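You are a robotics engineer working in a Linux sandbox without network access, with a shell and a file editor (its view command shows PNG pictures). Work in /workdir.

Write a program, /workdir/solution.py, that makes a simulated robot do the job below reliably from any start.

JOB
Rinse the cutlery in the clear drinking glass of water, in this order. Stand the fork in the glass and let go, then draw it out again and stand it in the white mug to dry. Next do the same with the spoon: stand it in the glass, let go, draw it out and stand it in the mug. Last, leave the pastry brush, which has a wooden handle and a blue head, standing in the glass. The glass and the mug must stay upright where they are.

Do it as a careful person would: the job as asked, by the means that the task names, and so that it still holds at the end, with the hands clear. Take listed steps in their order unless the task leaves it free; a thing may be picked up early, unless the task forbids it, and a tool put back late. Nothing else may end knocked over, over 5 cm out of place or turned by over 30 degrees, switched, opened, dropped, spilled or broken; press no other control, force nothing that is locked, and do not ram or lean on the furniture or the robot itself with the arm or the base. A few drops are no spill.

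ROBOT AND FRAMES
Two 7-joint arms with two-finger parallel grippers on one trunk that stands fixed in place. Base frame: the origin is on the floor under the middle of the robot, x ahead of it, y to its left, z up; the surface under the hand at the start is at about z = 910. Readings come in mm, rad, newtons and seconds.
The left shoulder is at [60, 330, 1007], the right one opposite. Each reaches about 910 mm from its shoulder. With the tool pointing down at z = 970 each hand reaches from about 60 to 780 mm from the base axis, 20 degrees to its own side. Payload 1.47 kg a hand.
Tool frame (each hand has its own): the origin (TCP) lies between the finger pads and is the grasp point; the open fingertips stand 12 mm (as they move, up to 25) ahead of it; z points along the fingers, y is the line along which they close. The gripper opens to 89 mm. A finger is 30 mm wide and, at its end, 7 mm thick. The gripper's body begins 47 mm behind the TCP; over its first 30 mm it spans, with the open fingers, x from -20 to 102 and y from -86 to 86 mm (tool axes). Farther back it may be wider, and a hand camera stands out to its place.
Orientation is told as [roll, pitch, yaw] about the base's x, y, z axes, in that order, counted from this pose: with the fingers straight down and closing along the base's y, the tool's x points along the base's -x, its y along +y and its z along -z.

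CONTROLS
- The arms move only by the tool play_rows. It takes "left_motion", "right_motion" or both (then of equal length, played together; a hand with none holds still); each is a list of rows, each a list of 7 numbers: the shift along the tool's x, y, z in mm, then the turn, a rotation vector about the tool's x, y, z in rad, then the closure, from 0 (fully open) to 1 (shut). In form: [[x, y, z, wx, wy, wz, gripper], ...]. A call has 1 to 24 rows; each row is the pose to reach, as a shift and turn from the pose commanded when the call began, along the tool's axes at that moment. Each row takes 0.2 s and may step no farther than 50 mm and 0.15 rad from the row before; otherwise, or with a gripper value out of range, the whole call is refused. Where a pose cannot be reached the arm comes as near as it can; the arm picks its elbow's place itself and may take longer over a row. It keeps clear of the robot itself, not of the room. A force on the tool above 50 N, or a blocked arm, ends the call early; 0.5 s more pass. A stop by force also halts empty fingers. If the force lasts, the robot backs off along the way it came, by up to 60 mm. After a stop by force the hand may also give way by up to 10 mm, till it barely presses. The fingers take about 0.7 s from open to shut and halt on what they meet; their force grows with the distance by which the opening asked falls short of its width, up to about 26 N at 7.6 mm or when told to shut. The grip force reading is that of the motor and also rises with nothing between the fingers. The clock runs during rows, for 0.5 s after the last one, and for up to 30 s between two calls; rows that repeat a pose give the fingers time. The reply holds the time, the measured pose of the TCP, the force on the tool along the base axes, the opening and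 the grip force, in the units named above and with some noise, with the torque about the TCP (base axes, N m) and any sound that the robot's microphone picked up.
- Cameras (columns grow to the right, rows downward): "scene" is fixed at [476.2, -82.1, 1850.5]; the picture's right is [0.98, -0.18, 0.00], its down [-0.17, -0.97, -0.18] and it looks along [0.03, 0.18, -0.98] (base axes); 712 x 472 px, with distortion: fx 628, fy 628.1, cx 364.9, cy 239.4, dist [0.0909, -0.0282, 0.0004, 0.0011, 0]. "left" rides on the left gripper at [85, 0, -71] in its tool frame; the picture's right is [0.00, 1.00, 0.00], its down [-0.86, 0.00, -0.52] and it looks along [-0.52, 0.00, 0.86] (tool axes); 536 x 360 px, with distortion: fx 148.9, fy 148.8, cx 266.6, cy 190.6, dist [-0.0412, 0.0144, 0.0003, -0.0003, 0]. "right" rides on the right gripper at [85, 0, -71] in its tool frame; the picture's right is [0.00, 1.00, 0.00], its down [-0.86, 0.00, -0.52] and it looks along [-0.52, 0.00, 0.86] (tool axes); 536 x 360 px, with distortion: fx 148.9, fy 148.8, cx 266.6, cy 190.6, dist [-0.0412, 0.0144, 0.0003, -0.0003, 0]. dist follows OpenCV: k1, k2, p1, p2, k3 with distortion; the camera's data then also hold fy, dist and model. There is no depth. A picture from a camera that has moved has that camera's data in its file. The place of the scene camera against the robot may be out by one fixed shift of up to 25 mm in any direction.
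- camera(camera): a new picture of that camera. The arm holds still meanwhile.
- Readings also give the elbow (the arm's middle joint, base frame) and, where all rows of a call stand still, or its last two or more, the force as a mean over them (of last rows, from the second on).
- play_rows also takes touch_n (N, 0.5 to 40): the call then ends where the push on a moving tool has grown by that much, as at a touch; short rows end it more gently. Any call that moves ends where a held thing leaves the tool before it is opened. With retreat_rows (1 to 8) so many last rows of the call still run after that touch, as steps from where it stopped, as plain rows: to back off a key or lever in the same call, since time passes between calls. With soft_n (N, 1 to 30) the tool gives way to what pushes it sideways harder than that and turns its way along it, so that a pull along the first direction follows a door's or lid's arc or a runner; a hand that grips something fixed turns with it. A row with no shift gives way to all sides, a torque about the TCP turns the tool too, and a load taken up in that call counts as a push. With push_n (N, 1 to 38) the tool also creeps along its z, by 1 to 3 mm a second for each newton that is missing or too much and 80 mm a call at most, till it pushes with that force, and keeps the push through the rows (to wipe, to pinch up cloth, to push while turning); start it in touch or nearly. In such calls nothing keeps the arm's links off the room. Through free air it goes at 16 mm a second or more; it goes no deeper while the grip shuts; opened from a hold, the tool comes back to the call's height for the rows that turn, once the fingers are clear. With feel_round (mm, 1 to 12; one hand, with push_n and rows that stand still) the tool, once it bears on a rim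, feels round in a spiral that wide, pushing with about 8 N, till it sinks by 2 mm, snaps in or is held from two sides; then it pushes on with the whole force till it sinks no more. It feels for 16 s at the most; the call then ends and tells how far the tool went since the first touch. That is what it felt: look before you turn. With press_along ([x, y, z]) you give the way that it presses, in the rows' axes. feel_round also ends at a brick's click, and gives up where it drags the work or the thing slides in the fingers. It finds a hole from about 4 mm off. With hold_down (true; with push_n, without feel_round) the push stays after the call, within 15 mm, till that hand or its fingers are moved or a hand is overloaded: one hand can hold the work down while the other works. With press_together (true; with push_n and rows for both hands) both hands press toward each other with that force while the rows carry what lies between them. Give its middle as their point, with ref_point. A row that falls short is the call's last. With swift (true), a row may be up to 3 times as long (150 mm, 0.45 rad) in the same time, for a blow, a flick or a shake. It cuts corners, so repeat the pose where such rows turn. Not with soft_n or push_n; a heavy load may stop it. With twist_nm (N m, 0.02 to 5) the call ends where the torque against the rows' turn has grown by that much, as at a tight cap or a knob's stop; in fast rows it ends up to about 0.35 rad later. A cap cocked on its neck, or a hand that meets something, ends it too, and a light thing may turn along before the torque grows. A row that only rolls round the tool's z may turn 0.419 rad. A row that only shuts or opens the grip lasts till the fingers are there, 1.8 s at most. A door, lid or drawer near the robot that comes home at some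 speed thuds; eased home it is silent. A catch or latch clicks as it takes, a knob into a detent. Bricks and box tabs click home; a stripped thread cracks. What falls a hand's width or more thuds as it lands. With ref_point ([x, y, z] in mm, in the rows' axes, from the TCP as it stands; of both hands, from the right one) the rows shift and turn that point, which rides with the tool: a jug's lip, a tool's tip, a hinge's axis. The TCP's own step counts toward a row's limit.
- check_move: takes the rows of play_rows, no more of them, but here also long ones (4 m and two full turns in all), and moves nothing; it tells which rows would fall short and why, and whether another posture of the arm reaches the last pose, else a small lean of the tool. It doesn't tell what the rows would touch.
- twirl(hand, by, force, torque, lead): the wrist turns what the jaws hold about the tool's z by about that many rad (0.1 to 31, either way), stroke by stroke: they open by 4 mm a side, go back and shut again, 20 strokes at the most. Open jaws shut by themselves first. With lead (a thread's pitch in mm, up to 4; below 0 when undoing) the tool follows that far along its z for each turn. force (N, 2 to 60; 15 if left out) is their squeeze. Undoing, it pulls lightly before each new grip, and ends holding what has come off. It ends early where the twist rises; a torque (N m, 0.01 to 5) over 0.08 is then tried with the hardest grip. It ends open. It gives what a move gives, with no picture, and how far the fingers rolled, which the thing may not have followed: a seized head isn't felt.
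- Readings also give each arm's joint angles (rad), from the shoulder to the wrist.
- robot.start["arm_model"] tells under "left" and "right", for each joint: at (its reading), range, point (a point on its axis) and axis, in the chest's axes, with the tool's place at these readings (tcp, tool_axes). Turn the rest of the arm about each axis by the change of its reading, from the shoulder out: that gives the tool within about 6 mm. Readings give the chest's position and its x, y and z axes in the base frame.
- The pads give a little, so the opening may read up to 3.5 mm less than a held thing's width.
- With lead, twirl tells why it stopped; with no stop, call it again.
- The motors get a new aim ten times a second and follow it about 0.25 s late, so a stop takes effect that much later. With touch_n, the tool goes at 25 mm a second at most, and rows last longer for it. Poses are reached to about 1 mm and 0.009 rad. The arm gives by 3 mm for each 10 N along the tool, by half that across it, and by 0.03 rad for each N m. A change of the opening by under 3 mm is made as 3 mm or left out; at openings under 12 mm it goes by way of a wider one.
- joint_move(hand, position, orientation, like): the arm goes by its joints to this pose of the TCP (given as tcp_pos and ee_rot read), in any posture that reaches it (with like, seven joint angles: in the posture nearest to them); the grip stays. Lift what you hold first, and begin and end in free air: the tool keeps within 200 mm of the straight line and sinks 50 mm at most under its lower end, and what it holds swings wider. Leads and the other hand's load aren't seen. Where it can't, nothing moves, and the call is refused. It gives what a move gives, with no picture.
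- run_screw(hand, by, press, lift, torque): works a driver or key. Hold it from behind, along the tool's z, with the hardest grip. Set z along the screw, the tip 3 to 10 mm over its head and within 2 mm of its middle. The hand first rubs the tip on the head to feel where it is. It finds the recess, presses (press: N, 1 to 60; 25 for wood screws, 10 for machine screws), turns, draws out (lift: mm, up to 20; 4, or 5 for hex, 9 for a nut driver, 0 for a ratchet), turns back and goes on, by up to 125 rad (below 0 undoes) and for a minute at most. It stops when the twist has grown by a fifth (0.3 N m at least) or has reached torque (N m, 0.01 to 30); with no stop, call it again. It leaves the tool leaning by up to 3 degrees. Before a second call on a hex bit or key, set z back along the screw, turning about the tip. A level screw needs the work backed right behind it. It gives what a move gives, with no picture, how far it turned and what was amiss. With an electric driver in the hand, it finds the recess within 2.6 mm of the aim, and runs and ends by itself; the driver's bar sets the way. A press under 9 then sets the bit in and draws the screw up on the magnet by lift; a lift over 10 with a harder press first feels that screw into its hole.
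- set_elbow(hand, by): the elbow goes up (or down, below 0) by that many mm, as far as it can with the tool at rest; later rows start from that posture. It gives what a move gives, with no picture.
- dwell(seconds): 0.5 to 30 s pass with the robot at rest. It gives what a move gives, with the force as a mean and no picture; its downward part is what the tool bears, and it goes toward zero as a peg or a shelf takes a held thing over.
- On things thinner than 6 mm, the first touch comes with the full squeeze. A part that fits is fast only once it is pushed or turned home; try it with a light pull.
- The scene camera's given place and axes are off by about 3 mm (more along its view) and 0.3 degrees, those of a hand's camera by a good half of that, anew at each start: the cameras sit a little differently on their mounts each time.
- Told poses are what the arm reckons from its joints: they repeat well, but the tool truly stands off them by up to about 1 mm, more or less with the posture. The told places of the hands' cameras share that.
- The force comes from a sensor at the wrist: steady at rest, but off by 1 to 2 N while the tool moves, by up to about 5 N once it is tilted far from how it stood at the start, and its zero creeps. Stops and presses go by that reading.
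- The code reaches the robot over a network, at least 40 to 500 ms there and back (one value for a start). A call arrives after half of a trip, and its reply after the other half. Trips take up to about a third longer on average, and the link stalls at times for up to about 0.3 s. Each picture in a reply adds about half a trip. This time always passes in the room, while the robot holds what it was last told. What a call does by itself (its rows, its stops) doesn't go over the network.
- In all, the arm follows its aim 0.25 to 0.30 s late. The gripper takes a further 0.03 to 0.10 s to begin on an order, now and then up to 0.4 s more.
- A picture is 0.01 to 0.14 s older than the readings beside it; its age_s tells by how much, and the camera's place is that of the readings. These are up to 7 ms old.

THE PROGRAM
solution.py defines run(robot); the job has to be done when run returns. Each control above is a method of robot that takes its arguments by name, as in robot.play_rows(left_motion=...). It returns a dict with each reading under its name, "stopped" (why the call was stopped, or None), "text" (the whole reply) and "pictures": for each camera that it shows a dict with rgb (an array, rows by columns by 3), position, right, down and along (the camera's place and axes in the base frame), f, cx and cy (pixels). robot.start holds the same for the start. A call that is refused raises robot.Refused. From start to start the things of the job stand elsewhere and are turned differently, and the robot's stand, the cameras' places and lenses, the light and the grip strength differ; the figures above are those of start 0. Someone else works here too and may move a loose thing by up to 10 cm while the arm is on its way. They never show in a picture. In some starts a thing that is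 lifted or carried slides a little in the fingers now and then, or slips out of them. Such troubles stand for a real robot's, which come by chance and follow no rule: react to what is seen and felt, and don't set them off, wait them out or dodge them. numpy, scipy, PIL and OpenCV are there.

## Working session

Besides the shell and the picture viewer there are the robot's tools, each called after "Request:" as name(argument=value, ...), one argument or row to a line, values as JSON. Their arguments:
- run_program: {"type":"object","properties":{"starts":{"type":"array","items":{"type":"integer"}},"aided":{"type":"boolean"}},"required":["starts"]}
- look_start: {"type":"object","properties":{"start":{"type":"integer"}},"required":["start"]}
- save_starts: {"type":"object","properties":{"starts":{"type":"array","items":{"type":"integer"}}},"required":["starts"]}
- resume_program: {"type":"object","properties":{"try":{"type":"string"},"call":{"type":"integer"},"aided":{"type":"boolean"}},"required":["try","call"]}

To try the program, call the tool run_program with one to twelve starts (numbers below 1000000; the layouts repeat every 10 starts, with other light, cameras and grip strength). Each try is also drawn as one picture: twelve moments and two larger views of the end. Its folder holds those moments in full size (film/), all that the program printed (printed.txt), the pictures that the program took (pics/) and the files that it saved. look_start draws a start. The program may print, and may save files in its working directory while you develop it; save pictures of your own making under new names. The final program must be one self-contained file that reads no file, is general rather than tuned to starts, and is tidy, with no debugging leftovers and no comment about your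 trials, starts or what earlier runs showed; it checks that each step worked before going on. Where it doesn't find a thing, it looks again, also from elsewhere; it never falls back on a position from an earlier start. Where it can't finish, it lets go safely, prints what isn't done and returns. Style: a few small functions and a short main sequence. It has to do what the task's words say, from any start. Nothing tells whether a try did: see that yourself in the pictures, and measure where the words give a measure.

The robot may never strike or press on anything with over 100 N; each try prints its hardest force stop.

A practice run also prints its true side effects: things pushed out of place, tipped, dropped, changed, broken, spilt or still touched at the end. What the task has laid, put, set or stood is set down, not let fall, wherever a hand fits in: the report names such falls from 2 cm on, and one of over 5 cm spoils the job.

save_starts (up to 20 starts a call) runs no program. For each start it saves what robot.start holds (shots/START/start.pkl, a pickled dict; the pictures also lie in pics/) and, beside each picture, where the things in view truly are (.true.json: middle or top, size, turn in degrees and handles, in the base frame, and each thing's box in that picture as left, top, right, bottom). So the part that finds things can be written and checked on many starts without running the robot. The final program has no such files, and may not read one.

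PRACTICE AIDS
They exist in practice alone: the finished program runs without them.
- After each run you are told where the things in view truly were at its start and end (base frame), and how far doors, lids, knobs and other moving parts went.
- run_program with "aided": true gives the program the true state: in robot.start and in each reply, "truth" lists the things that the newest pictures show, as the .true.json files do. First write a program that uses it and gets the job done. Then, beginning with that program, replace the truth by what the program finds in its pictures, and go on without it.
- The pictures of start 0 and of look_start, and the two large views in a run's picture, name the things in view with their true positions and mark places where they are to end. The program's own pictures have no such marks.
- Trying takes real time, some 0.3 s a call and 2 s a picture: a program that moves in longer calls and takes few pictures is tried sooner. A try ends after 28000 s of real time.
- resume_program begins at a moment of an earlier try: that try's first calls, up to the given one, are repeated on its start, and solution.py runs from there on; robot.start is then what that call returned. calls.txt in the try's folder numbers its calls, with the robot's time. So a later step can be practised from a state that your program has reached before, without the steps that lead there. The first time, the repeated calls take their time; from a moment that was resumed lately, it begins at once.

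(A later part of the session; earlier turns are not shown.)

View /tmp/m0.png

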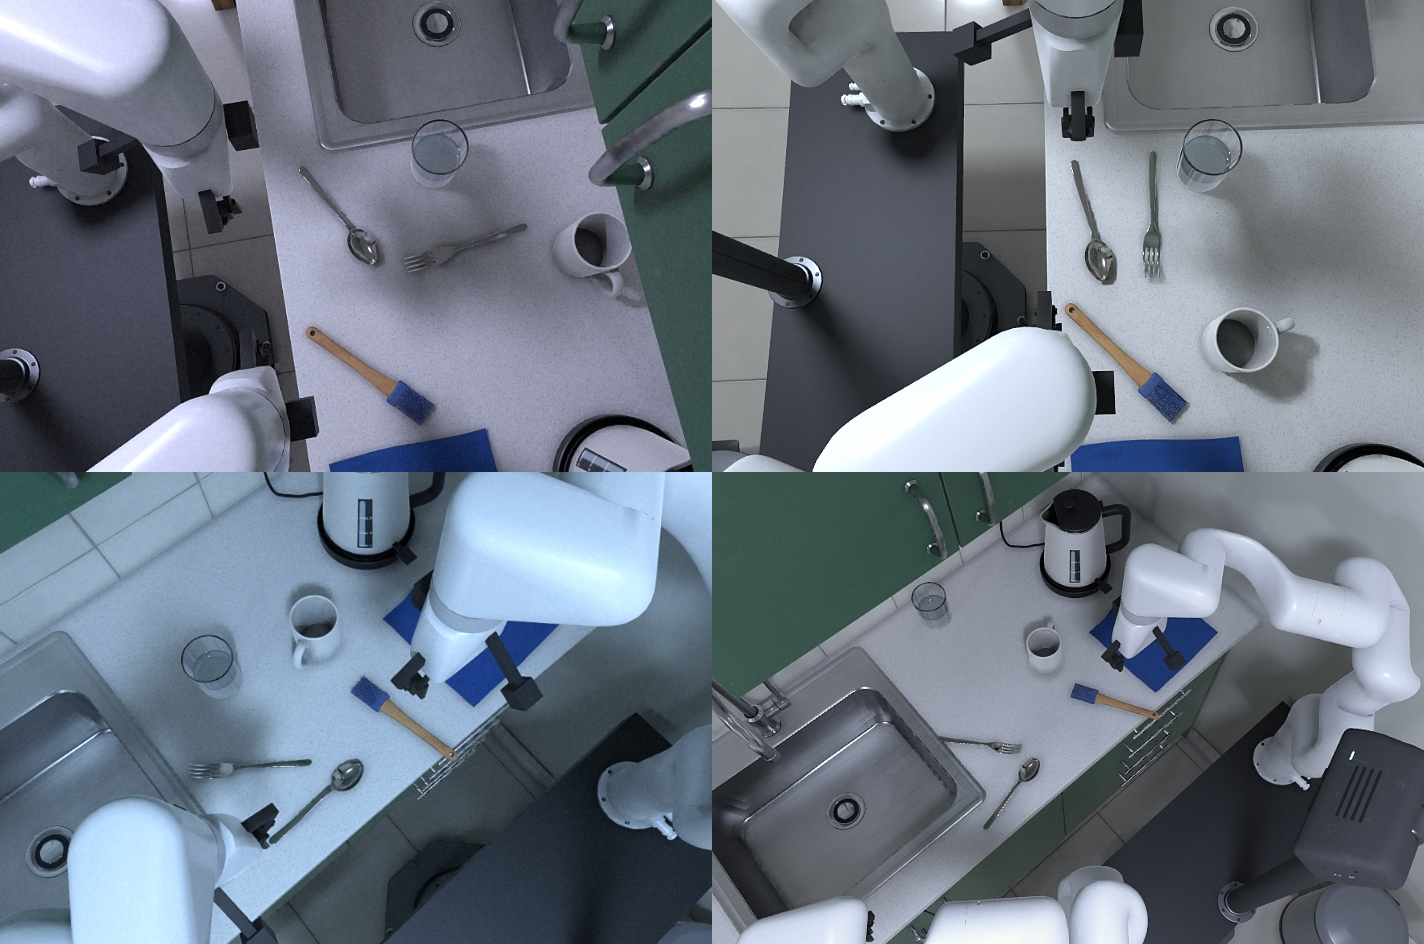

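View /tmp/m1.png

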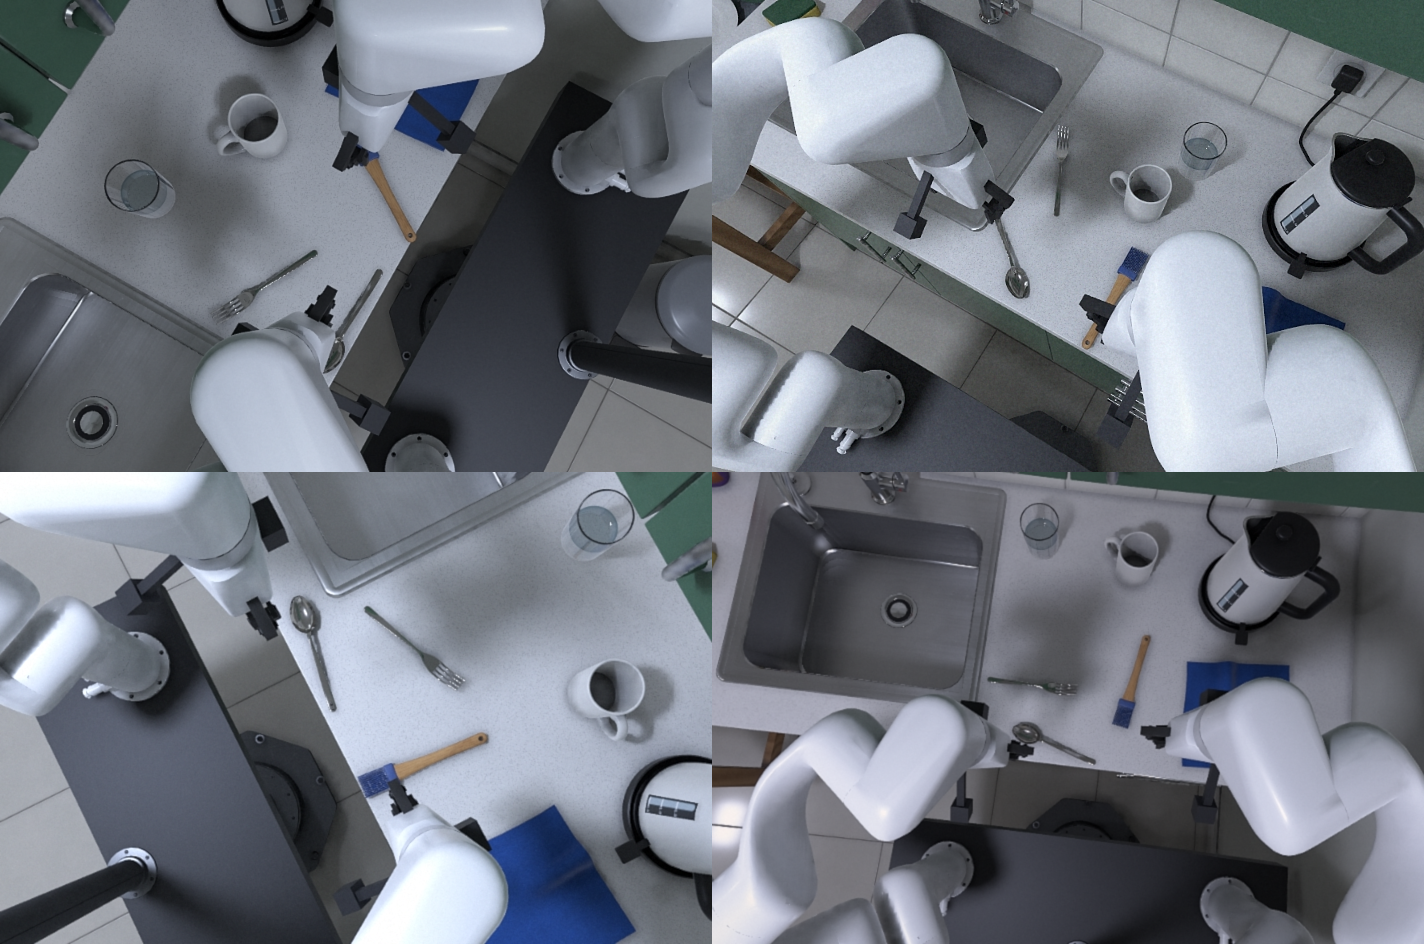

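View /tmp/m2.png

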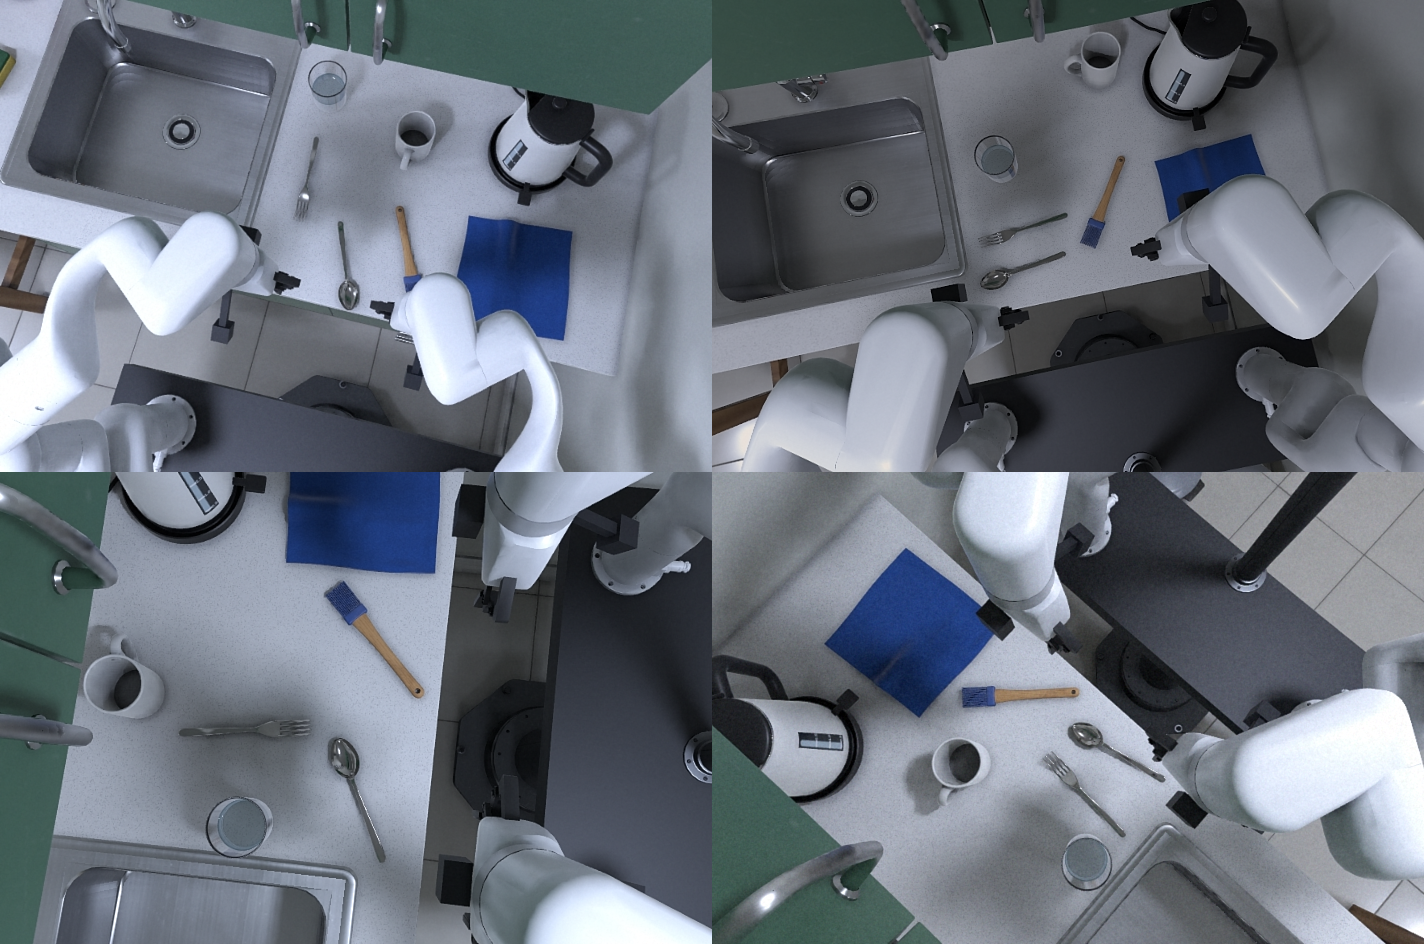

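```bash
mkdir -p /workdir/dev; cd /workdir/dev; cat > common.py <<'E'
import pickle,json,numpy as np,cv2
def load(i):
    s=pickle.load(open(f'/workdir/shots/{i}/start.pkl','rb'))
    t={}
    for c in('scene','left','right'):
        for o in json.load(open(f'/workdir/shots/{i}/pics/000_{c}.true.json'))['things']:
            t[o['name']+('_top' if 'top' in o else '')]=o
    return s,t
def project(c,P):
    P=np.asarray(P,float)-c['position']
    z=P@c['along'];x=P@c['right']/z;y=P@c['down']/z
    k1,k2,p1,p2,k3=c['dist'];r=x*x+y*y;g=1+r*(k1+r*(k2+r*k3))
    return np.stack([c['cx']+c['f']*(x*g+2*p1*x*y+p2*(r+2*x*x)),c['cy']+c['fy']*(y*g+p1*(r+2*y*y)+2*p2*x*y)],-1)
def ray(c,uv):
    K=np.array([[c['f'],0,c['cx']],[0,c['fy'],c['cy']],[0,0,1]])
    n=cv2.undistortPointsIter(np.asarray(uv,float).reshape(-1,1,2),K,np.array(c['dist'],float),None,None,(3,50,1e-9)).reshape(-1,2)
    return n[:,:1]*c['right']+n[:,1:]*c['down']+c['along']
def patch(c,o,u,v,us,vs):
    U,V=np.meshgrid(us,vs)
    p=project(c,np.asarray(o)+U[...,None]*u+V[...,None]*v).astype(np.float32)
    return cv2.remap(c['rgb'],p[...,0],p[...,1],cv2.INTER_CUBIC)
E
cat > a1.py <<'E'
from common import *
A=[];B=[]
rows=[]
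for i in range(20):
    s,t=load(i);c=s['pictures']['scene'];dx=t['dish cloth']['centre'][0]-475
    im=cv2.GaussianBlur(c['rgb'],(5,5),0).astype(float)
    im/=np.median(im[200:300,300:420].reshape(-1,3),0)
    g=(im[...,1]>1.25*im[...,0])&(im[...,1]>1.08*im[...,2])
    n,l,st,_=cv2.connectedComponentsWithStats(g.astype(np.uint8))
    best=None
    for k in range(1,n):
        if st[k,4]<1500: continue
        ys,xs=np.nonzero(l==k);r=ray(c,np.c_[xs,ys][::3]);sl=r[:,0]/-r[:,2]
        if np.median(sl)*(c['position'][2]-910)+c['position'][0]<800: continue
        m=np.percentile(sl,.2)
        best=m if best is None else min(best,m)
    if best is not None:
        print(i,dx,c['position'],best); A.append([1,best]);B.append(c['position'][0]-dx+best*c['position'][2])
A=np.array(A);B=np.array(B);x=np.linalg.lstsq(A,B,rcond=None)[0];print(x,A@x-B)
out=[]
for i in [0,1,2,6,10,11,12,15,18]:
    s,t=load(i);c=s['pictures']['scene'];row=[]
    for n in('fork','spoon','pastry brush'):
        o=t[n];a=np.radians(o['yaw']);u=np.array([np.cos(a),np.sin(a),0]);v=np.array([np.sin(a),-np.cos(a),0])
        row.append(patch(c,o['centre'],u,v,np.arange(-125,125,.5),np.arange(-30,30,.5)))
    out.append(np.hstack(row))
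cv2.imwrite('/tmp/u.png',np.vstack(out)[...,::-1])
E
python3 a1.py
```

```text
0 50.0 [ 476.2  -82.1 1850.5] 0.4369702741373427
2 0.0 [ 251.1  170.6 1806.2] 0.9773953865009751
3 0.0 [  28.8  379.5 2266.9] 0.7168508899890876
4 -50.0 [ 281.4  130.3 1870.9] 0.6414609189117864
5 0.0 [ 191.3  -55.  1836.5] 1.0705569979539133
6 0.0 [ 351.2   -7.6 1898.2] 0.5740755733764766
7 0.0 [ 306.9   61.3 1890.9] 0.6828339868466576
8 50.0 [ 255.5  -73.4 2208.8] 0.5276621299652902
9 0.0 [ 355.    63.4 1913.2] 0.5642809967947596
10 50.0 [ 477.5  110.8 1852.4] 0.4601221478966716
11 0.0 [ 470.9   14.4 1814.2] 0.3876229789228168
12 0.0 [ 458.7  364.3 1773.9] 0.4667774855970889
13 0.0 [ 338.3  290.6 1887.4] 0.6060270381981223
14 -50.0 [ 209.3   81.5 1860.4] 0.8723570163086696
15 0.0 [ 444.4  414.7 1831.9] 0.41761489494152315
16 0.0 [ 310.4  125.9 1892. ] 0.6889756185347622
17 0.0 [ 229.6    4.7 1867.2] 0.9128164328180444
18 50.0 [ 474.3  155.4 1879. ] 0.43955635803619325
[ 610.21570934 1447.69075983] [ 8.00004524  8.71043198 -5.83516356  7.34352125  2.67325641  0.38935898
  0.67737687  3.10718654 -7.46230872 -3.49997552 -2.75169414 -0.75141956
  5.44002085 -9.11409201  5.36420787 -6.30252422 -2.3192188  -3.66900946]
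```

View /tmp/u.png

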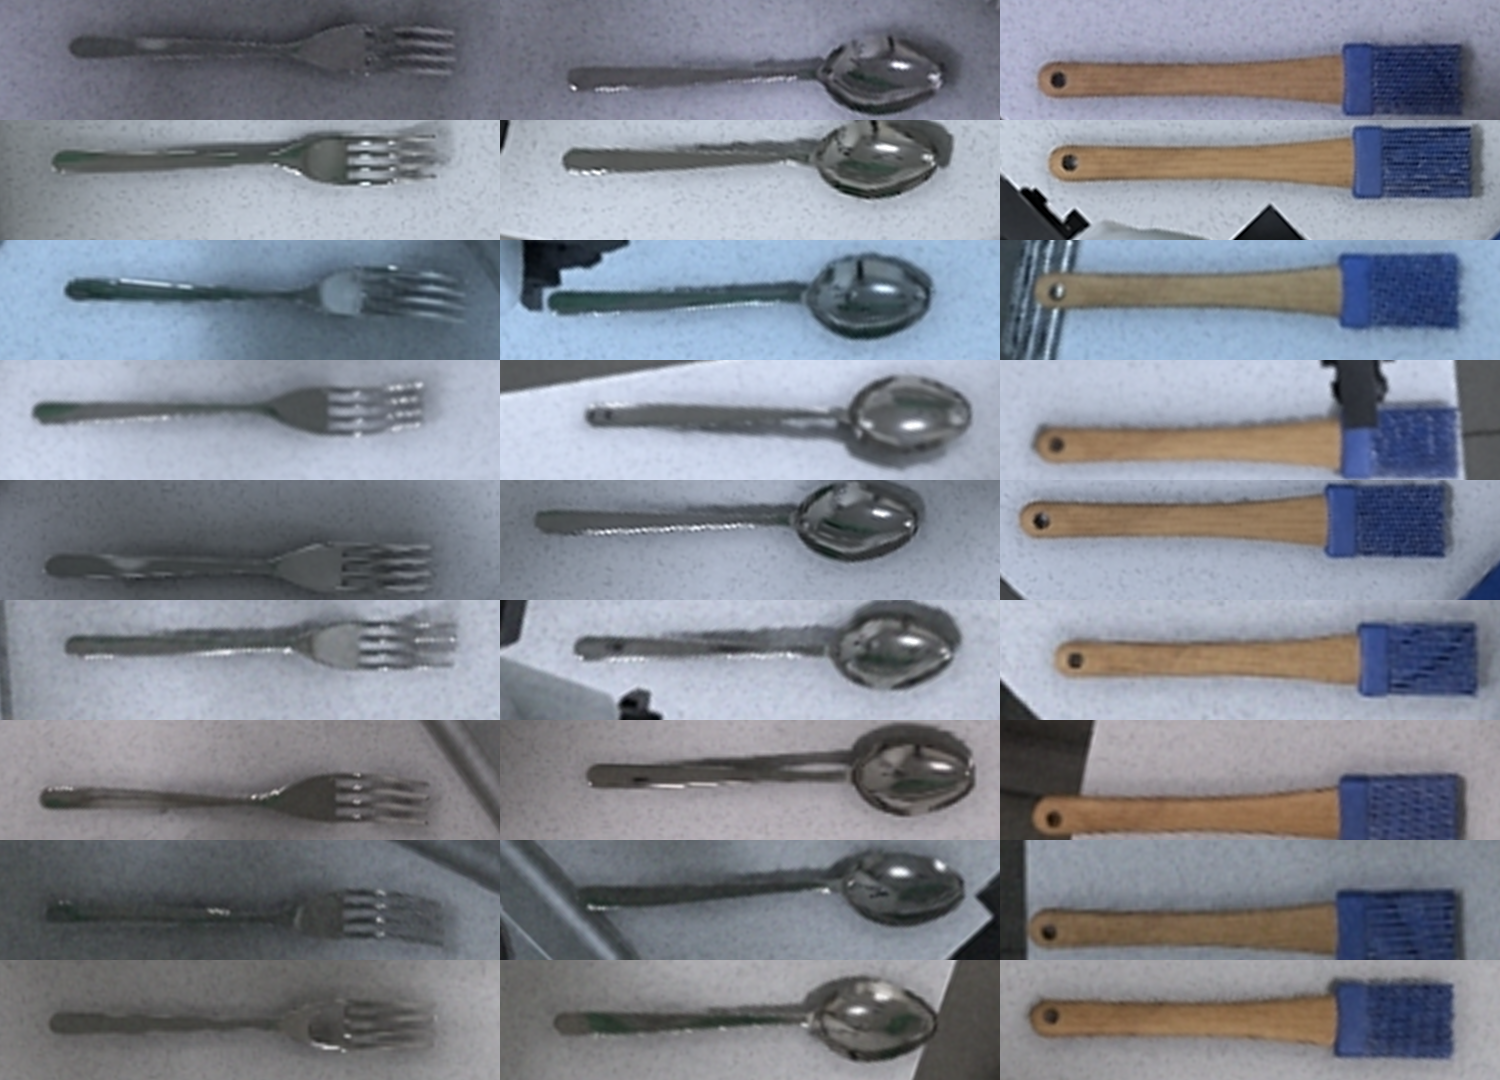

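```bash
cd /workdir/dev; cat > lib.py <<'E'
import numpy as np, cv2, pickle
from scipy.spatial.transform import Rotation as Rot
R0=np.diag([-1.,1,-1]); UP=np.array([0,0,1.])
def unit(v): v=np.asarray(v,float); return v/np.linalg.norm(v)
def hd(deg): return np.array([np.cos(np.radians(deg)),np.sin(np.radians(deg)),0])
def frame(z,x):
    z=unit(z); x=unit(x-z*(z@x)); return np.column_stack([x,np.cross(z,x),z])
def tool(heading,pitch):
    h=hd(heading);p=np.radians(pitch)
    return frame(h*np.sin(p)-UP*np.cos(p),h*np.cos(p)+UP*np.sin(p))
class B:
    def __init__(s,r): s.r=r; s.s=r.start; s.g={'left':0,'right':0}; s.log=[]
    def pose(s,h): return np.array(s.s[h+'_tcp_pos'],float),Rot.from_euler('xyz',s.s[h+'_ee_rot']).as_matrix()@R0
    def show(s,h,tag=''):
        t=s.s; print(tag,t['clock'],t[h+'_tcp_pos'],t[h+'_ee_rot'],'q',t[h+'_joint angles'],'el',t[h+'_elbow'],'F',t[h+'_force'],t[h+'_ft_torque'],'w',t[h+'_gripper_width'],t[h+'_grip_force'],t['stopped'])
    def move(s,h,ways,g=None,mm=35,rad=.13,**kw):
        if g is not None: s.g[h]=g
        p,R=s.pose(h); path=[]
        for q,S in ways:
            q=np.array(q,float); w=Rot.from_matrix(R.T@S).as_rotvec()
            n=max(1,int(np.ceil(max(np.linalg.norm(q-p)/mm,np.linalg.norm(w)/rad))))
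            path+=[(p+(q-p)*k/n,R@Rot.from_rotvec(w*k/n).as_matrix()) for k in range(1,n+1)]
            p,R=q,S
        while path:
            p,R=s.pose(h); rows=[[*(R.T@(q-p)),*Rot.from_matrix(R.T@S).as_rotvec(),s.g[h]] for q,S in path[:24]]; path=path[24:]
            s.s=s.r.play_rows(**{h+'_motion':[[float(v) for v in r] for r in rows]},**kw)
            if s.s['stopped']: print('STOP',s.s['stopped']); break
        return s.s
    def grip(s,h,g,n=5):
        s.g[h]=g; s.s=s.r.play_rows(**{h+'_motion':[[0,0,0,0,0,0,g]]*n}); return s.s
    def snap(s,tag,*cams):
        for c in cams:
            r=s.r.camera(camera=c); s.log.append((tag,c,r['pictures'][c],{k:v for k,v in r.items() if k!='pictures'}))
        pickle.dump(s.log,open('log.pkl','wb'))
E
cat > e1.py <<'E'
def run(robot):
    b=B(robot); T={o['name']+('_top' if 'top' in o else ''):o for o in robot.start['truth']}
    print(robot.start['truth'])
    f=T['fork']; d=hd(f['yaw']); c=np.array(f['centre'],float); grip=c-42*d
    G=np.array(T['tumbler_top']['top'],float)
    R=tool(f['yaw']+180,0)
    b.move('left',[([grip[0],grip[1],1100],R)],g=.6); b.show('left'); print(b.s['text']); print(b.s.keys(), b.s['pictures'].keys())
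    b.snap('above','left','scene'); print(b.log[-1][3]['text'])
    print(robot.check_move(left_motion=[[0,0,100,0,0,0,0],[0,500,100,0,0,0,0],[0,900,100,0,0,0,0]]))
    b.move('left',[([grip[0],grip[1],1000],R)]); b.snap('low','left')
    b.move('left',[([grip[0],grip[1],945],R)]); b.show('left')
    b.move('left',[([grip[0],grip[1],921],R)],mm=1,touch_n=4); b.show('left','touch'); print(b.s['text'])
    p,_=b.pose('left'); b.move('left',[(p+UP*4,R)]); b.show('left')
    b.grip('left',1); b.show('left','shut'); b.snap('shut','left')
    b.move('left',[([grip[0],grip[1],1120],R)],mm=20); b.show('left','lift'); b.snap('lift','left','right'); print(b.log[-1][3]['truth'])
    H=tool(-25,90)
    b.move('left',[([520,140,1170],H)]); b.show('left','horizontal'); b.snap('hor','left','scene')
    b.move('right',[([430,-40,1120],tool(180,0)),([450,-60,1120],tool(135,0)),([450,-20,1090],tool(65,70))]); b.show('right'); b.snap('side','right','scene'); print(b.log[-1][3]['truth'])
E
cat lib.py e1.py > ../solution.py
```

```text
(no output)
```

Request:
run_program(
  starts=[1],
  aided=true,
)

```text
start 1: the program crashed; ended at 15 s after 12 calls; force stops 0; side effects: none; picture: runs/002_start1/film.png
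truly, at the start (base frame, mm): fork middle [483.0, 56.0, 921.0], turned -94.0 degrees; tumbler top [558.0, 123.0, 922.0], turned -97.0 degrees; mug top [579.0, -134.0, 917.0], turned 18.0 degrees; spoon middle [390.0, 50.0, 919.0], turned -78.0 degrees; pastry brush middle [430.0, -150.0, 916.0], turned -45.0 degrees; tumbler middle [558.0, 123.0, 956.0], turned -97.0 degrees; mug middle [596.0, -129.0, 957.0], turned 18.0 degrees; dish cloth middle [475.0, -368.0, 914.0], its own corners [[355.0, -263.0, 916.0], [370.0, -488.0, 913.0], [596.0, -469.0, 913.0], [580.0, -255.0, 913.0]], 99% lying open; kettle switch middle [633.0, -354.0, 948.0], turned to 0.0 degrees (shut 0.0, open 14.0); kettle lid middle [743.0, -358.0, 1125.0], turned to -0.0 degrees (shut 0.0, open 82.0)
truly, at the end (base frame, mm): fork middle [483.0, 56.0, 921.0], turned -94.0 degrees; tumbler top [558.0, 123.0, 922.0], turned -97.0 degrees; mug top [579.0, -134.0, 917.0], turned 18.0 degrees; spoon middle [390.0, 50.0, 919.0], turned -78.0 degrees; pastry brush middle [430.0, -150.0, 916.0], turned -45.0 degrees; tumbler middle [558.0, 123.0, 956.0], turned -97.0 degrees; mug middle [596.0, -129.0, 957.0], turned 18.0 degrees; dish cloth middle [475.0, -368.0, 914.0], its own corners [[355.0, -263.0, 916.0], [370.0, -488.0, 913.0], [596.0, -469.0, 913.0], [580.0, -255.0, 913.0]], 99% lying open; kettle switch middle [633.0, -354.0, 948.0], turned to 0.0 degrees (shut 0.0, open 14.0)
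truly, parts that move: kettle switch turns from 0 (shut) to 14 (open) degrees: 0 at the start, 0 to 0 on the way, 0 at the end; kettle lid turns from 0 (shut) to 82 (open) degrees: -0 at the start, -0 to -0 on the way, -0 at the end
': [[485.0, 83.0, 917.0]]}, {'name': 'tumbler', 'top': [558.0, 123.0, 922.0], 'size': [49.0, 49.0], 'yaw': -97.0}, {'name': 'mug', 'top': [579.0, -134.0, 917.0], 'size': [51.0, 51.0], 'yaw': 18.0}, {'name': 'spoon', 'centre': [390.0, 50.0, 919.0], 'size': [189.0, 39.0, 18.0], 'yaw': -78.0, 'tilt': 0, 'foot_top_z': [910.0, 928.0], 'handles': [[385.0, 76.0, 918.0]]}, {'name': 'pastry brush', 'centre': [430.0, -150.0, 916.0], 'size': [206.0, 36.0, 11.0], 'yaw': -45.0, 'tilt': 0, 'foot_top_z': [910.0, 921.0], 'handles': [[403.0, -123.0, 915.0]]}, {'name': 'tumbler', 'centre': [558.0, 123.0, 956.0], 'size': [80.0, 78.0, 92.0], 'yaw': -97.0, 'tilt': 0, 'foot_top_z': [910.0, 1002.0]}, {'name': 'mug', 'centre': [596.0, -129.0, 957.0], 'size': [116.0, 78.0, 95.0], 'yaw': 18.0, 'tilt': 0, 'foot_top_z': [910.0, 1005.0], 'handles': [[647.0, -112.0, 965.0]]}, {'name': 'dish cloth', 'centre': [475.0, -368.0, 914.0], 'corners': [[596.0, -469.0, 913.0], [580.0, -255.0, 913.0], [355.0, -263.0, 916.0], [370.0, -488.0, 913.0]], 'top_z': 932.0, 'own_corners': [[355.0, -263.0, 916.0], [370.0, -488.0, 913.0], [596.0, -469.0, 913.0], [580.0, -255.0, 913.0]], 'lies_open': 0.99}, {'name': 'kettle switch', 'centre': [633.0, -354.0, 948.0], 'handles': [[628.0, -354.0, 952.0]], 'moves': 'turns', 'axis': [0.0, -1.0, 0.0], 'pivot': [672.0, -354.0, 948.0], 'now': 0.0, 'shut_open': [0.0, 14.0]}], 'pictures': {}}
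 6.8 [465.5, 100.3, 1111.9] [-0.007, 0.0, -1.344] q [2.99, -1.504, -0.576, 1.511, -1.527, 2.567, -3.061] el [349.9, 346.0, 1070.0] F [0.0, -0.1, 0.0] [0.01, 0.0, 0.0] w 35.6 0.0 None
Traceback (most recent call last):
  File "solution.py", line 46, in run
    b.move('left',[([grip[0],grip[1],921],R)],mm=1,touch_n=4); b.show('left','touch'); print(b.s['text'])
    ~~~~~~^^^^^^^^^^^^^^^^^^^^^^^^^^^^^^^^^^^^^^^^^^^^^^^^^^^
  File "solution.py", line 26, in move
    s.s=s.r.play_rows(**{h+'_motion':[[float(v) for v in r] for r in rows]},**kw)
        ~~~~~~~~~~~~~^^^^^^^^^^^^^^^^^^^^^^^^^^^^^^^^^^^^^^^^^^^^^^^^^^^^^^^^^^^^
Refused: row 1 steps farther than a row can; nothing moved
```

```bash
cd /workdir; ls -R runs | head -50; cat runs/002_start1/calls.txt | cut -c1-250; cut -c1-700 runs/002_start1/printed.txt | head -60
```

```text
runs:
002_start1

runs/002_start1:
calls.txt
film
film.png
log.pkl
pics
printed.txt
solution.py

runs/002_start1/film:
00_0s.png
01_0s.png
02_4s.png
03_4s.png
04_4s.png
05_4s.png
06_12s.png
07_12s.png
08_12s.png
09_12s.png
10_15s.png
11_15s.png

runs/002_start1/pics:
000_left.json
000_left.png
000_right.json
000_right.png
000_scene.json
000_scene.png
002_left.json
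002_left.png
003_scene.json
003_scene.png
006_left.json
006_left.png
1 3.8 s play_rows
2 3.9 s camera
3 4.0 s camera
4 4.2 s check_move
5 5.8 s play_rows
6 5.9 s camera
7 6.8 s play_rows
8 12.3 s play_rows
9 13.1 s play_rows
10 14.0 s play_rows
11 14.8 s play_rows
[{'name': 'fork', 'centre': [483.0, 56.0, 921.0], 'size': [195.0, 25.0, 22.0], 'yaw': -94.0, 'tilt': 0, 'foot_top_z': [910.0, 932.0], 'handles': [[485.0, 83.0, 917.0]]}, {'name': 'tumbler', 'top': [558.0, 123.0, 922.0], 'size': [49.0, 49.0], 'yaw': -97.0}, {'name': 'mug', 'top': [579.0, -134.0, 917.0], 'size': [51.0, 51.0], 'yaw': 18.0}, {'name': 'spoon', 'centre': [390.0, 50.0, 919.0], 'size': [189.0, 39.0, 18.0], 'yaw': -78.0, 'tilt': 0, 'foot_top_z': [910.0, 928.0], 'handles': [[385.0, 76.0, 918.0]]}, {'name': 'pastry brush', 'centre': [430.0, -150.0, 916.0], 'size': [206.0, 36.0, 11.0], 'yaw': -45.0, 'tilt': 0, 'foot_top_z': [910.0, 921.0], 'handles': [[403.0, -123.0, 915.0]]}, {'name': 
 3.8 [465.5, 101.3, 1121.7] [0.0, -0.002, -1.334] q [2.985, -1.471, -0.581, 1.489, -1.517, 2.56, -3.063] el [347.9, 346.0, 1080.1] F [0.2, 0.0, 0.1] [0.01, 0.03, 0.01] w 35.6 0.1 None
clock: 3.8
left_tcp_pos: [465.5, 101.3, 1121.7]
left_ee_rot: [0.0, -0.002, -1.334]
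left_force: [0.2, 0.0, 0.1]
left_ft_torque: [0.01, 0.03, 0.01]
left_gripper_width: 35.6
left_grip_force: 0.1
left_joint angles: [2.985, -1.471, -0.581, 1.489, -1.517, 2.56, -3.063]
left_elbow: [347.9, 346.0, 1080.1]
left hand out of reach, approached as far as the arm can: row 11 (row 11: joint 7 at its end (1 is at the shoulder); short by 5.0 mm and 0.052 rad)
right_tcp_pos: [341.7, -190.8, 1188.9]
right_ee_rot: [0.002, 0.0, 0.0]
right_force: [-0.3, 0.1, -0.2]
right_ft_torque: [-0.01, -0.05, 0.0]
right_gripper_width: 88.8
right_grip_force: 0.0
right_joint angles: [1.168, -0.538, -0.442, 1.826, -0.227, 1.803, -2.412]
right_elbow: [38.1, -438.9, 1282.8]
left joints allow a turn about the tool's z of: [0.0, -6.283]
chest position: [-0.1, -0.1, 1007.1]
chest axes: [[1.0, 0.0, 0.0], [0.0, 1.0, 0.0], [0.0, 0.0, 1.0]]
dict_keys(['stopped', 'text', 'clock', 'left_tcp_pos', 'left_ee_rot', 'left_force', 'left_ft_torque', 'left_gripper_width', 'left_grip_force', 'left_joint angles', 'left_elbow', 'left hand out of reach, approached as far as the arm can', 'right_tcp_pos', 'right_ee_rot', 'right_force', 'right_ft_torque', 'right_gripper_width', 'right_grip_force', 'right_joint angles', 'right_elbow', "left joints allow a turn about the tool's z of", 'chest position', 'chest axes', 'truth', 'pictures']) dict_keys([])
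taken
{'stopped': None, 'text': 'left hand would fall short: row 2, 3 (row 2: joint 7 at its end (1 is at the shoulder); short by 489.0 mm and 0.0 rad; no clear posture reaches the last pose from here)', 'left hand would fall short': 'row 2, 3 (row 2: joint 7 at its end (1 is at the shoulder); short by 489.0 mm and 0.0 rad; no clear posture reaches the last pose from here)', 'truth': [{'name': 'fork', 'centre': [483.0, 56.0, 921.0], 'size': [195.0, 25.0, 22.0], 'yaw': -94.0, 'tilt': 0, 'foot_top_z': [910.0, 932.0], 'handles': [[485.0, 83.0, 917.0]]}, {'name': 'tumbler', 'top': [558.0, 123.0, 922.0], 'size': [49.0, 49.0], 'yaw': -97.0}, {'name': 'mug', 'top': [579.0, -134.0, 917.0], 'size': [51.0, 
 6.8 [465.5, 100.3, 1111.9] [-0.007, 0.0, -1.344] q [2.99, -1.504, -0.576, 1.511, -1.527, 2.567, -3.061] el [349.9, 346.0, 1070.0] F [0.0, -0.1, 0.0] [0.01, 0.0, 0.0] w 35.6 0.0 None
Traceback (most recent call last):
  File "solution.py", line 46, in run
    b.move('left',[([grip[0],grip[1],921],R)],mm=1,touch_n=4); b.show('left','touch'); print(b.s['text'])
    ~~~~~~^^^^^^^^^^^^^^^^^^^^^^^^^^^^^^^^^^^^^^^^^^^^^^^^^^^
  File "solution.py", line 26, in move
    s.s=s.r.play_rows(**{h+'_motion':[[float(v) for v in r] for r in rows]},**kw)
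        ~~~~~~~~~~~~~^^^^^^^^^^^^^^^^^^^^^^^^^^^^^^^^^^^^^^^^^^^^^^^^^^^^^^^^^^^^
Refused: row 1 steps farther than a row can; nothing moved
```

View /workdir/runs/002_start1/film.png

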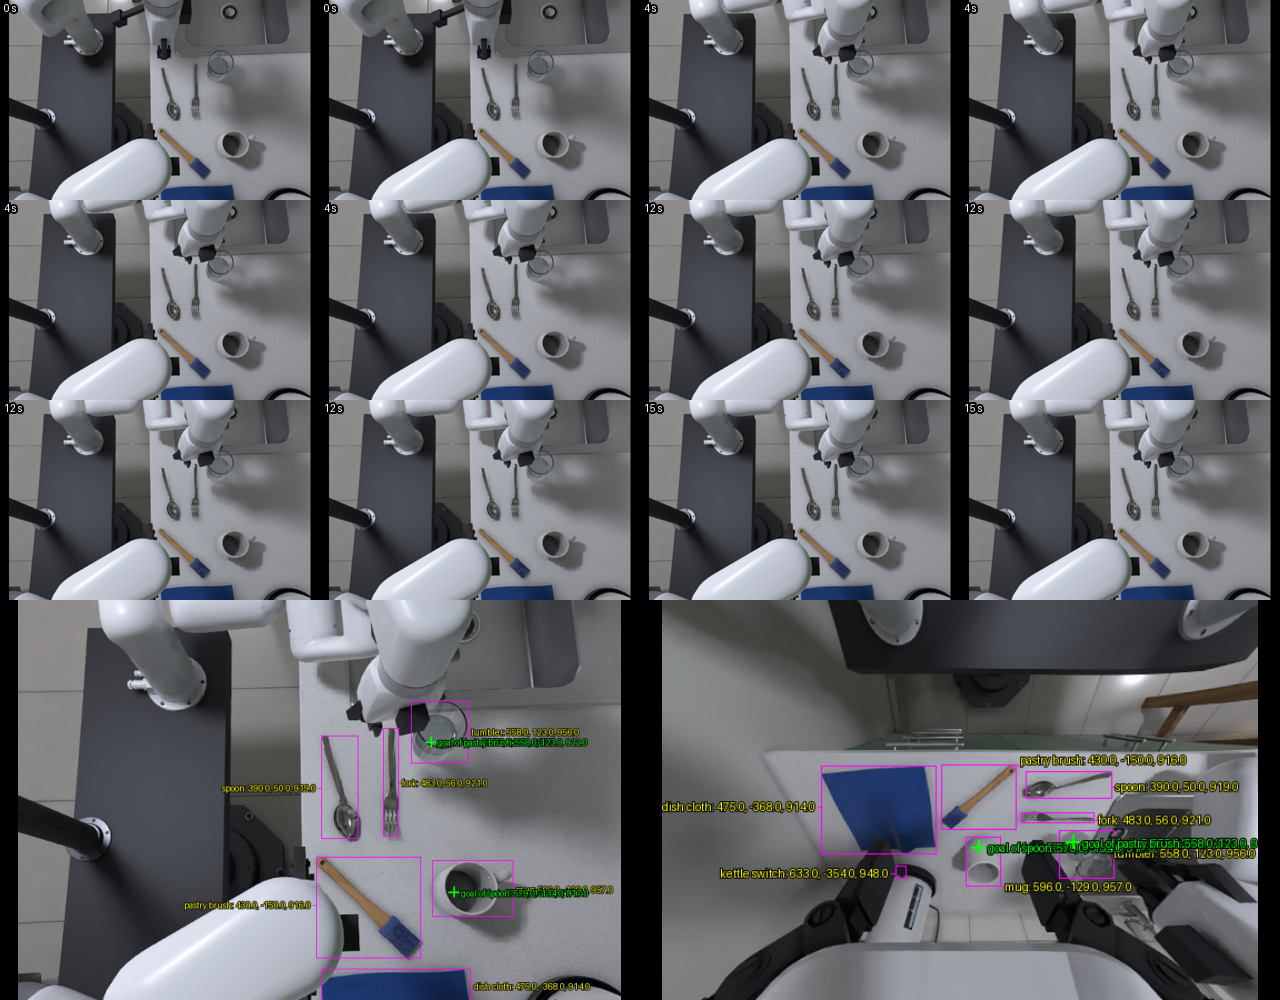

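```bash
cd /workdir/dev; cat >> lib.py <<'E'
class Kin:
    def __init__(s,start,h):
        m=start['arm_model'][h]; s.at=np.array(m['at']); s.lo,s.hi=np.array(m['range']).T
        s.pt=np.array(m['point'])+start['chest position']; s.ax=np.array([unit(a) for a in m['axis']])
        s.tcp=np.array(m['tcp'])+start['chest position']; s.R=Rot.from_matrix(np.array(m['tool_axes']).T).as_matrix()
    def fk(s,q):
        Rs=Rot.from_rotvec(s.ax*(q-s.at)[:,None]).as_matrix(); R=np.eye(3); t=np.zeros(3); P=[];A=[]
        for i in range(7):
            P.append(R@s.pt[i]+t); A.append(R@s.ax[i]); t=t+R@(s.pt[i]-Rs[i]@s.pt[i]); R=R@Rs[i]
        return R@s.tcp+t,R@s.R,np.array(P),np.array(A)
    def ik(s,p,R,q,n=60):
        q=np.array(q,float)
        for i in range(n):
            x,S,P,A=s.fk(q); e=np.r_[p-x,200*Rot.from_matrix(R@S.T).as_rotvec()]
            J=np.vstack([np.cross(A,x-P).T,200*A.T]); Ji=J.T@np.linalg.inv(J@J.T+100*np.eye(6))
            g=np.zeros(7); g[2]=-.2*q[2]*(i<n-15)
            d=Ji@e+g-Ji@(J@g); q=q+d*min(1,.4/(np.abs(d).max()+1e-9))
            q[6]=(q[6]+np.pi)%(2*np.pi)-np.pi
        return q,np.linalg.norm(e)
def euler(R): return [float(v) for v in Rot.from_matrix(R@R0).as_euler('xyz')]
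def jm(b,K,h,p,R,q=None):
    if q is None: q,e=K[h].ik(np.array(p,float),R,b.s[h+'_joint angles']); print('want',q.round(3),round(e,1))
    try: b.s=b.r.joint_move(hand=h,position=[float(v) for v in p],orientation=euler(R),like=[float(v) for v in q])
    except b.r.Refused as e: print('REFUSED',e)
    b.show(h,'jm'); print('  fk err',(K[h].fk(np.array(b.s[h+'_joint angles']))[0]-b.pose(h)[0]).round(1))
E
cat > e2.py <<'E'
def run(robot):
    b=B(robot); K={h:Kin(robot.start,h) for h in('left','right')}
    f=dict(centre=[491,150,921],yaw=98); d=hd(f['yaw']); c=np.array(f['centre'],float); grip=c-45*d
    R=tool(f['yaw']+180,0)
    jm(b,K,'right',[330,-250,1150],tool(180,0)); 
    jm(b,K,'left',[grip[0],grip[1],1100],R); print(b.s['text'])
    b.grip('left',.65); b.snap('above','left','scene')
    b.move('left',[([grip[0],grip[1],1000],R)]); b.snap('low','left'); b.show('left')
    b.move('left',[([grip[0],grip[1],945],R)]); b.show('left')
    b.move('left',[([grip[0],grip[1],921],R)],mm=1.01,touch_n=4); b.show('left','touch'); print(b.s['text'])
    p,_=b.pose('left'); b.move('left',[(p+UP*3,R)]); b.show('left')
    b.grip('left',1); b.show('left','shut'); b.snap('shut','left')
    b.move('left',[([grip[0],grip[1],1120],R)],mm=20); b.show('left','lift'); b.snap('lift','left'); print([o for o in b.log[-1][3]['truth'] if o['name']=='fork'])
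    b.move('left',[([500,150,1150],tool(0,0))]); b.show('left','turned')
    jm(b,K,'right',[400,-200,1150],tool(90,0)); jm(b,K,'right',[480,-60,1130],tool(90,100)); b.snap('side0','right','scene','left'); print([o for o in b.log[-1][3]['truth'] if o['name']=='fork'])
    b.move('left',[([500,150,1150],tool(-90,0))]); b.show('left','turned'); b.snap('front','right')
    b.move('left',[([500,150,1150],tool(0,0)),([540,150,1170],tool(0,45))]); b.show('left','45'); b.snap('45','right')
    b.move('left',[([600,150,1170],tool(0,90))]); b.show('left','horizontal'); b.snap('hor','left','scene','right'); print([o for o in b.log[-1][3]['truth'] if o['name']=='fork'])
    b.move('left',[([635,173,1170],tool(-15,90))]); b.show('left','over'); b.snap('over','left','right')
    b.move('left',[([635,173,1080],tool(-15,90))],mm=15); b.show('left','in'); b.snap('in','right')
    b.move('left',[([635,173,1057],tool(-15,90))],mm=1.01,touch_n=2); b.show('left','bottom'); b.snap('bottom','right','scene','left'); print([o for o in b.log[-1][3]['truth'] if o['name']=='fork'])
    b.grip('left',.3,8); b.snap('open','right','left'); print([o for o in b.log[-1][3]['truth'] if o['name']=='fork'])
    p,R=b.pose('left'); b.move('left',[(p-R[:,2]*110+UP*20,R)],mm=10); b.snap('back','right','left','scene'); print([o for o in b.log[-1][3]['truth'] if o['name']=='fork'])
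E
cat lib.py e2.py > ../solution.py
cat > sheet.py <<'E'
import sys,pickle,cv2,numpy as np
log=pickle.load(open(sys.argv[1],'rb')); sel=sys.argv[2].split(',') ; sc=float(sys.argv[3]) if len(sys.argv)>3 else 1; nc=int(sys.argv[4]) if len(sys.argv)>4 else 3
ims=[]
for s in sel:
    for e in log:
        if f'{e[0]}:{e[1]}'==s or e[0]==s or s=='all':
            im=cv2.resize(e[2]['rgb'],(int(536*sc),int(360*sc)),interpolation=cv2.INTER_CUBIC); cv2.putText(im,f'{e[0]}:{e[1]}',(5,15),0,.5,(255,255,0)); ims.append(im)
while len(ims)%nc: ims.append(ims[0]*0)
cv2.imwrite('/tmp/s.png',np.vstack([np.hstack(ims[i:i+nc]) for i in range(0,len(ims),nc)])[...,::-1])
E
```

```text
(no output)
```

Request:
run_program(
  starts=[9],
  aided=true,
)

```text
start 9: the program ran to its end; ended at 69 s after 48 calls; force stops 0; side effects: drawer fork was dropped, not set down; picture: runs/003_start9/film.png
truly, at the start (base frame, mm): fork middle [491.0, 150.0, 921.0], turned 98.0 degrees; tumbler top [635.0, 173.0, 922.0], turned 131.0 degrees; mug top [800.0, -76.0, 917.0], turned 89.0 degrees; spoon middle [407.0, 167.0, 919.0], turned 99.0 degrees; pastry brush middle [515.0, -31.0, 916.0], turned 147.0 degrees; dish cloth middle [475.0, -268.0, 914.0], its own corners [[355.0, -163.0, 916.0], [370.0, -388.0, 913.0], [596.0, -369.0, 913.0], [580.0, -155.0, 913.0]], 99% lying open; kettle switch middle [633.0, -254.0, 948.0], turned to 0.0 degrees (shut 0.0, open 14.0); kettle lid middle [743.0, -258.0, 1125.0], turned to -0.0 degrees (shut 0.0, open 82.0); tumbler middle [635.0, 173.0, 956.0], turned 131.0 degrees
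truly, at the end (base frame, mm): fork middle [469.0, 134.0, 921.0], turned 131.0 degrees; tumbler top [635.0, 173.0, 922.0], turned 131.0 degrees; mug top [800.0, -76.0, 917.0], turned 89.0 degrees; spoon middle [397.0, 165.0, 919.0], turned 99.0 degrees; pastry brush middle [515.0, -31.0, 916.0], turned 147.0 degrees; tumbler middle [635.0, 173.0, 956.0], turned 131.0 degrees; dish cloth middle [475.0, -268.0, 914.0], its own corners [[355.0, -163.0, 916.0], [370.0, -388.0, 913.0], [596.0, -369.0, 913.0], [580.0, -155.0, 913.0]], 99% lying open; kettle switch middle [633.0, -254.0, 948.0], turned to 0.0 degrees (shut 0.0, open 14.0); kettle lid middle [743.0, -258.0, 1125.0], turned to -0.0 degrees (shut 0.0, open 82.0); kettle middle [728.0, -282.0, 1024.0], turned -120.0 degrees; mug middle [800.0, -58.0, 957.0], turned 89.0 degrees; top sink unit drawer middle [574.0, -178.0, 787.0], slid to 0.0 (shut 0.0, open 475.0); kettle base middle [744.0, -255.0, 921.0], turned -120.0 degrees
truly, parts that move: kettle switch turns from 0 (shut) to 14 (open) degrees: 0 at the start, 0 to 0 on the way, 0 at the end; kettle lid turns from 0 (shut) to 82 (open) degrees: -0 at the start, -0 to -0 on the way, -0 at the end; top sink unit drawer slides from 0 (shut) to 475 (open) mm: 0 at the start, 0 to 0 on the way, 0 at the end; second sink unit drawer slides from 0 (shut) to 475 (open) mm: 0 at the start, 0 to 0 on the way, 0 at the end; tap spout turns from 0 (shut) to 60 (open) degrees: 0 at the start, 0 to 0 on the way, 0 at the end; tap lever turns from 0 (shut) to 40 (open) degrees: 0 at the start, 0 to 0 on the way, 0 at the end
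] [-0.004, 0.004, -1.569] q [0.333, -0.346, 0.023, 1.861, 0.012, 1.627, -1.216] el [12.9, -345.0, 1299.9] F [0.2, 0.3, 0.0] [-0.04, 0.03, -0.01] w 88.8 0.1 None
  fk err [-0.2  0.2  0.4]
want [ 5.800e-02 -1.000e-03 -8.000e-03  2.281e+00  1.736e+00  1.646e+00
 -2.278e+00] 0.0
jm 23.2 [480.3, -60.2, 1129.9] [-3.121, 1.394, 1.596] q [0.145, 0.003, -0.096, 2.278, 1.737, 1.651, -2.276] el [114.0, -327.0, 1299.8] F [-0.4, 0.7, 0.6] [-0.08, 0.01, -0.07] w 88.8 0.1 None
  fk err [ 0.4 -0.3  0.5]
[{'name': 'fork', 'centre': [469.0, 134.0, 921.0], 'size': [195.0, 25.0, 22.0], 'yaw': 131.0, 'tilt': 0, 'foot_top_z': [910.0, 932.0], 'handles': [[487.0, 113.0, 917.0]]}]
turned 24.5 [500.0, 149.4, 1150.1] [-0.002, 0.007, 1.569] q [0.485, 0.031, -0.101, 1.478, 0.009, 1.628, -1.189] el [117.1, 306.1, 1298.1] F [-0.2, -0.4, -0.5] [0.05, -0.03, 0.0] w 0.0 22.6 None
45 29.2 [540.4, 149.8, 1170.1] [-0.012, 0.786, 3.135] q [0.429, -0.363, 0.023, 2.142, -0.501, 0.696, 0.728] el [10.1, 351.9, 1300.0] F [2.4, -0.5, -0.3] [0.05, 0.19, 0.06] w 0.0 22.8 None
horizontal 31.3 [600.0, 150.3, 1170.4] [0.813, 1.569, -2.33] q [0.042, -0.265, 0.337, 2.246, -2.351, 0.527, 2.52] el [30.0, 314.1, 1303.0] F [2.0, -1.3, 0.2] [0.03, 0.0, 0.2] w 0.0 22.3 None
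[{'name': 'fork', 'centre': [469.0, 134.0, 921.0], 'size': [195.0, 25.0, 22.0], 'yaw': 131.0, 'tilt': 0, 'foot_top_z': [910.0, 932.0], 'handles': [[487.0, 113.0, 917.0]]}]
over 32.9 [634.4, 171.5, 1168.9] [0.899, 1.568, -2.485] q [0.342, -0.168, -0.066, 2.131, -3.051, 0.393, 3.049] el [64.0, 331.9, 1305.1] F [1.4, -0.2, -0.1] [0.01, -0.05, 0.01] w 0.0 23.0 None
in 33.9 [634.2, 171.2, 1169.1] [0.968, 1.569, -2.414] q [0.34, -0.168, -0.065, 2.131, -3.049, 0.393, 3.049] el [64.0, 331.9, 1305.1] F [1.2, -0.2, 0.0] [0.02, -0.02, 0.01] w 0.0 22.6 None
bottom 62.5 [635.3, 173.1, 1057.2] [1.66, 1.569, -1.737] q [1.862, -1.079, -1.475, 2.361, -2.988, 0.829, 1.958] el [184.0, 559.8, 1150.0] F [1.8, -0.5, -0.4] [0.02, -0.08, 0.03] w 0.0 23.5 None
[{'name': 'fork', 'centre': [469.0, 134.0, 921.0], 'size': [195.0, 25.0, 22.0], 'yaw': 131.0, 'tilt': 0, 'foot_top_z': [910.0, 932.0], 'handles': [[487.0, 113.0, 917.0]]}]
[{'name': 'fork', 'centre': [469.0, 134.0, 921.0], 'size': [195.0, 25.0, 22.0], 'yaw': 131.0, 'tilt': 0, 'foot_top_z': [910.0, 932.0], 'handles': [[487.0, 113.0, 917.0]]}]
[{'name': 'fork', 'centre': [469.0, 134.0, 921.0], 'size': [195.0, 25.0, 22.0], 'yaw': 131.0, 'tilt': 0, 'foot_top_z': [910.0, 932.0], 'handles': [[487.0, 113.0, 917.0]]}]
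```

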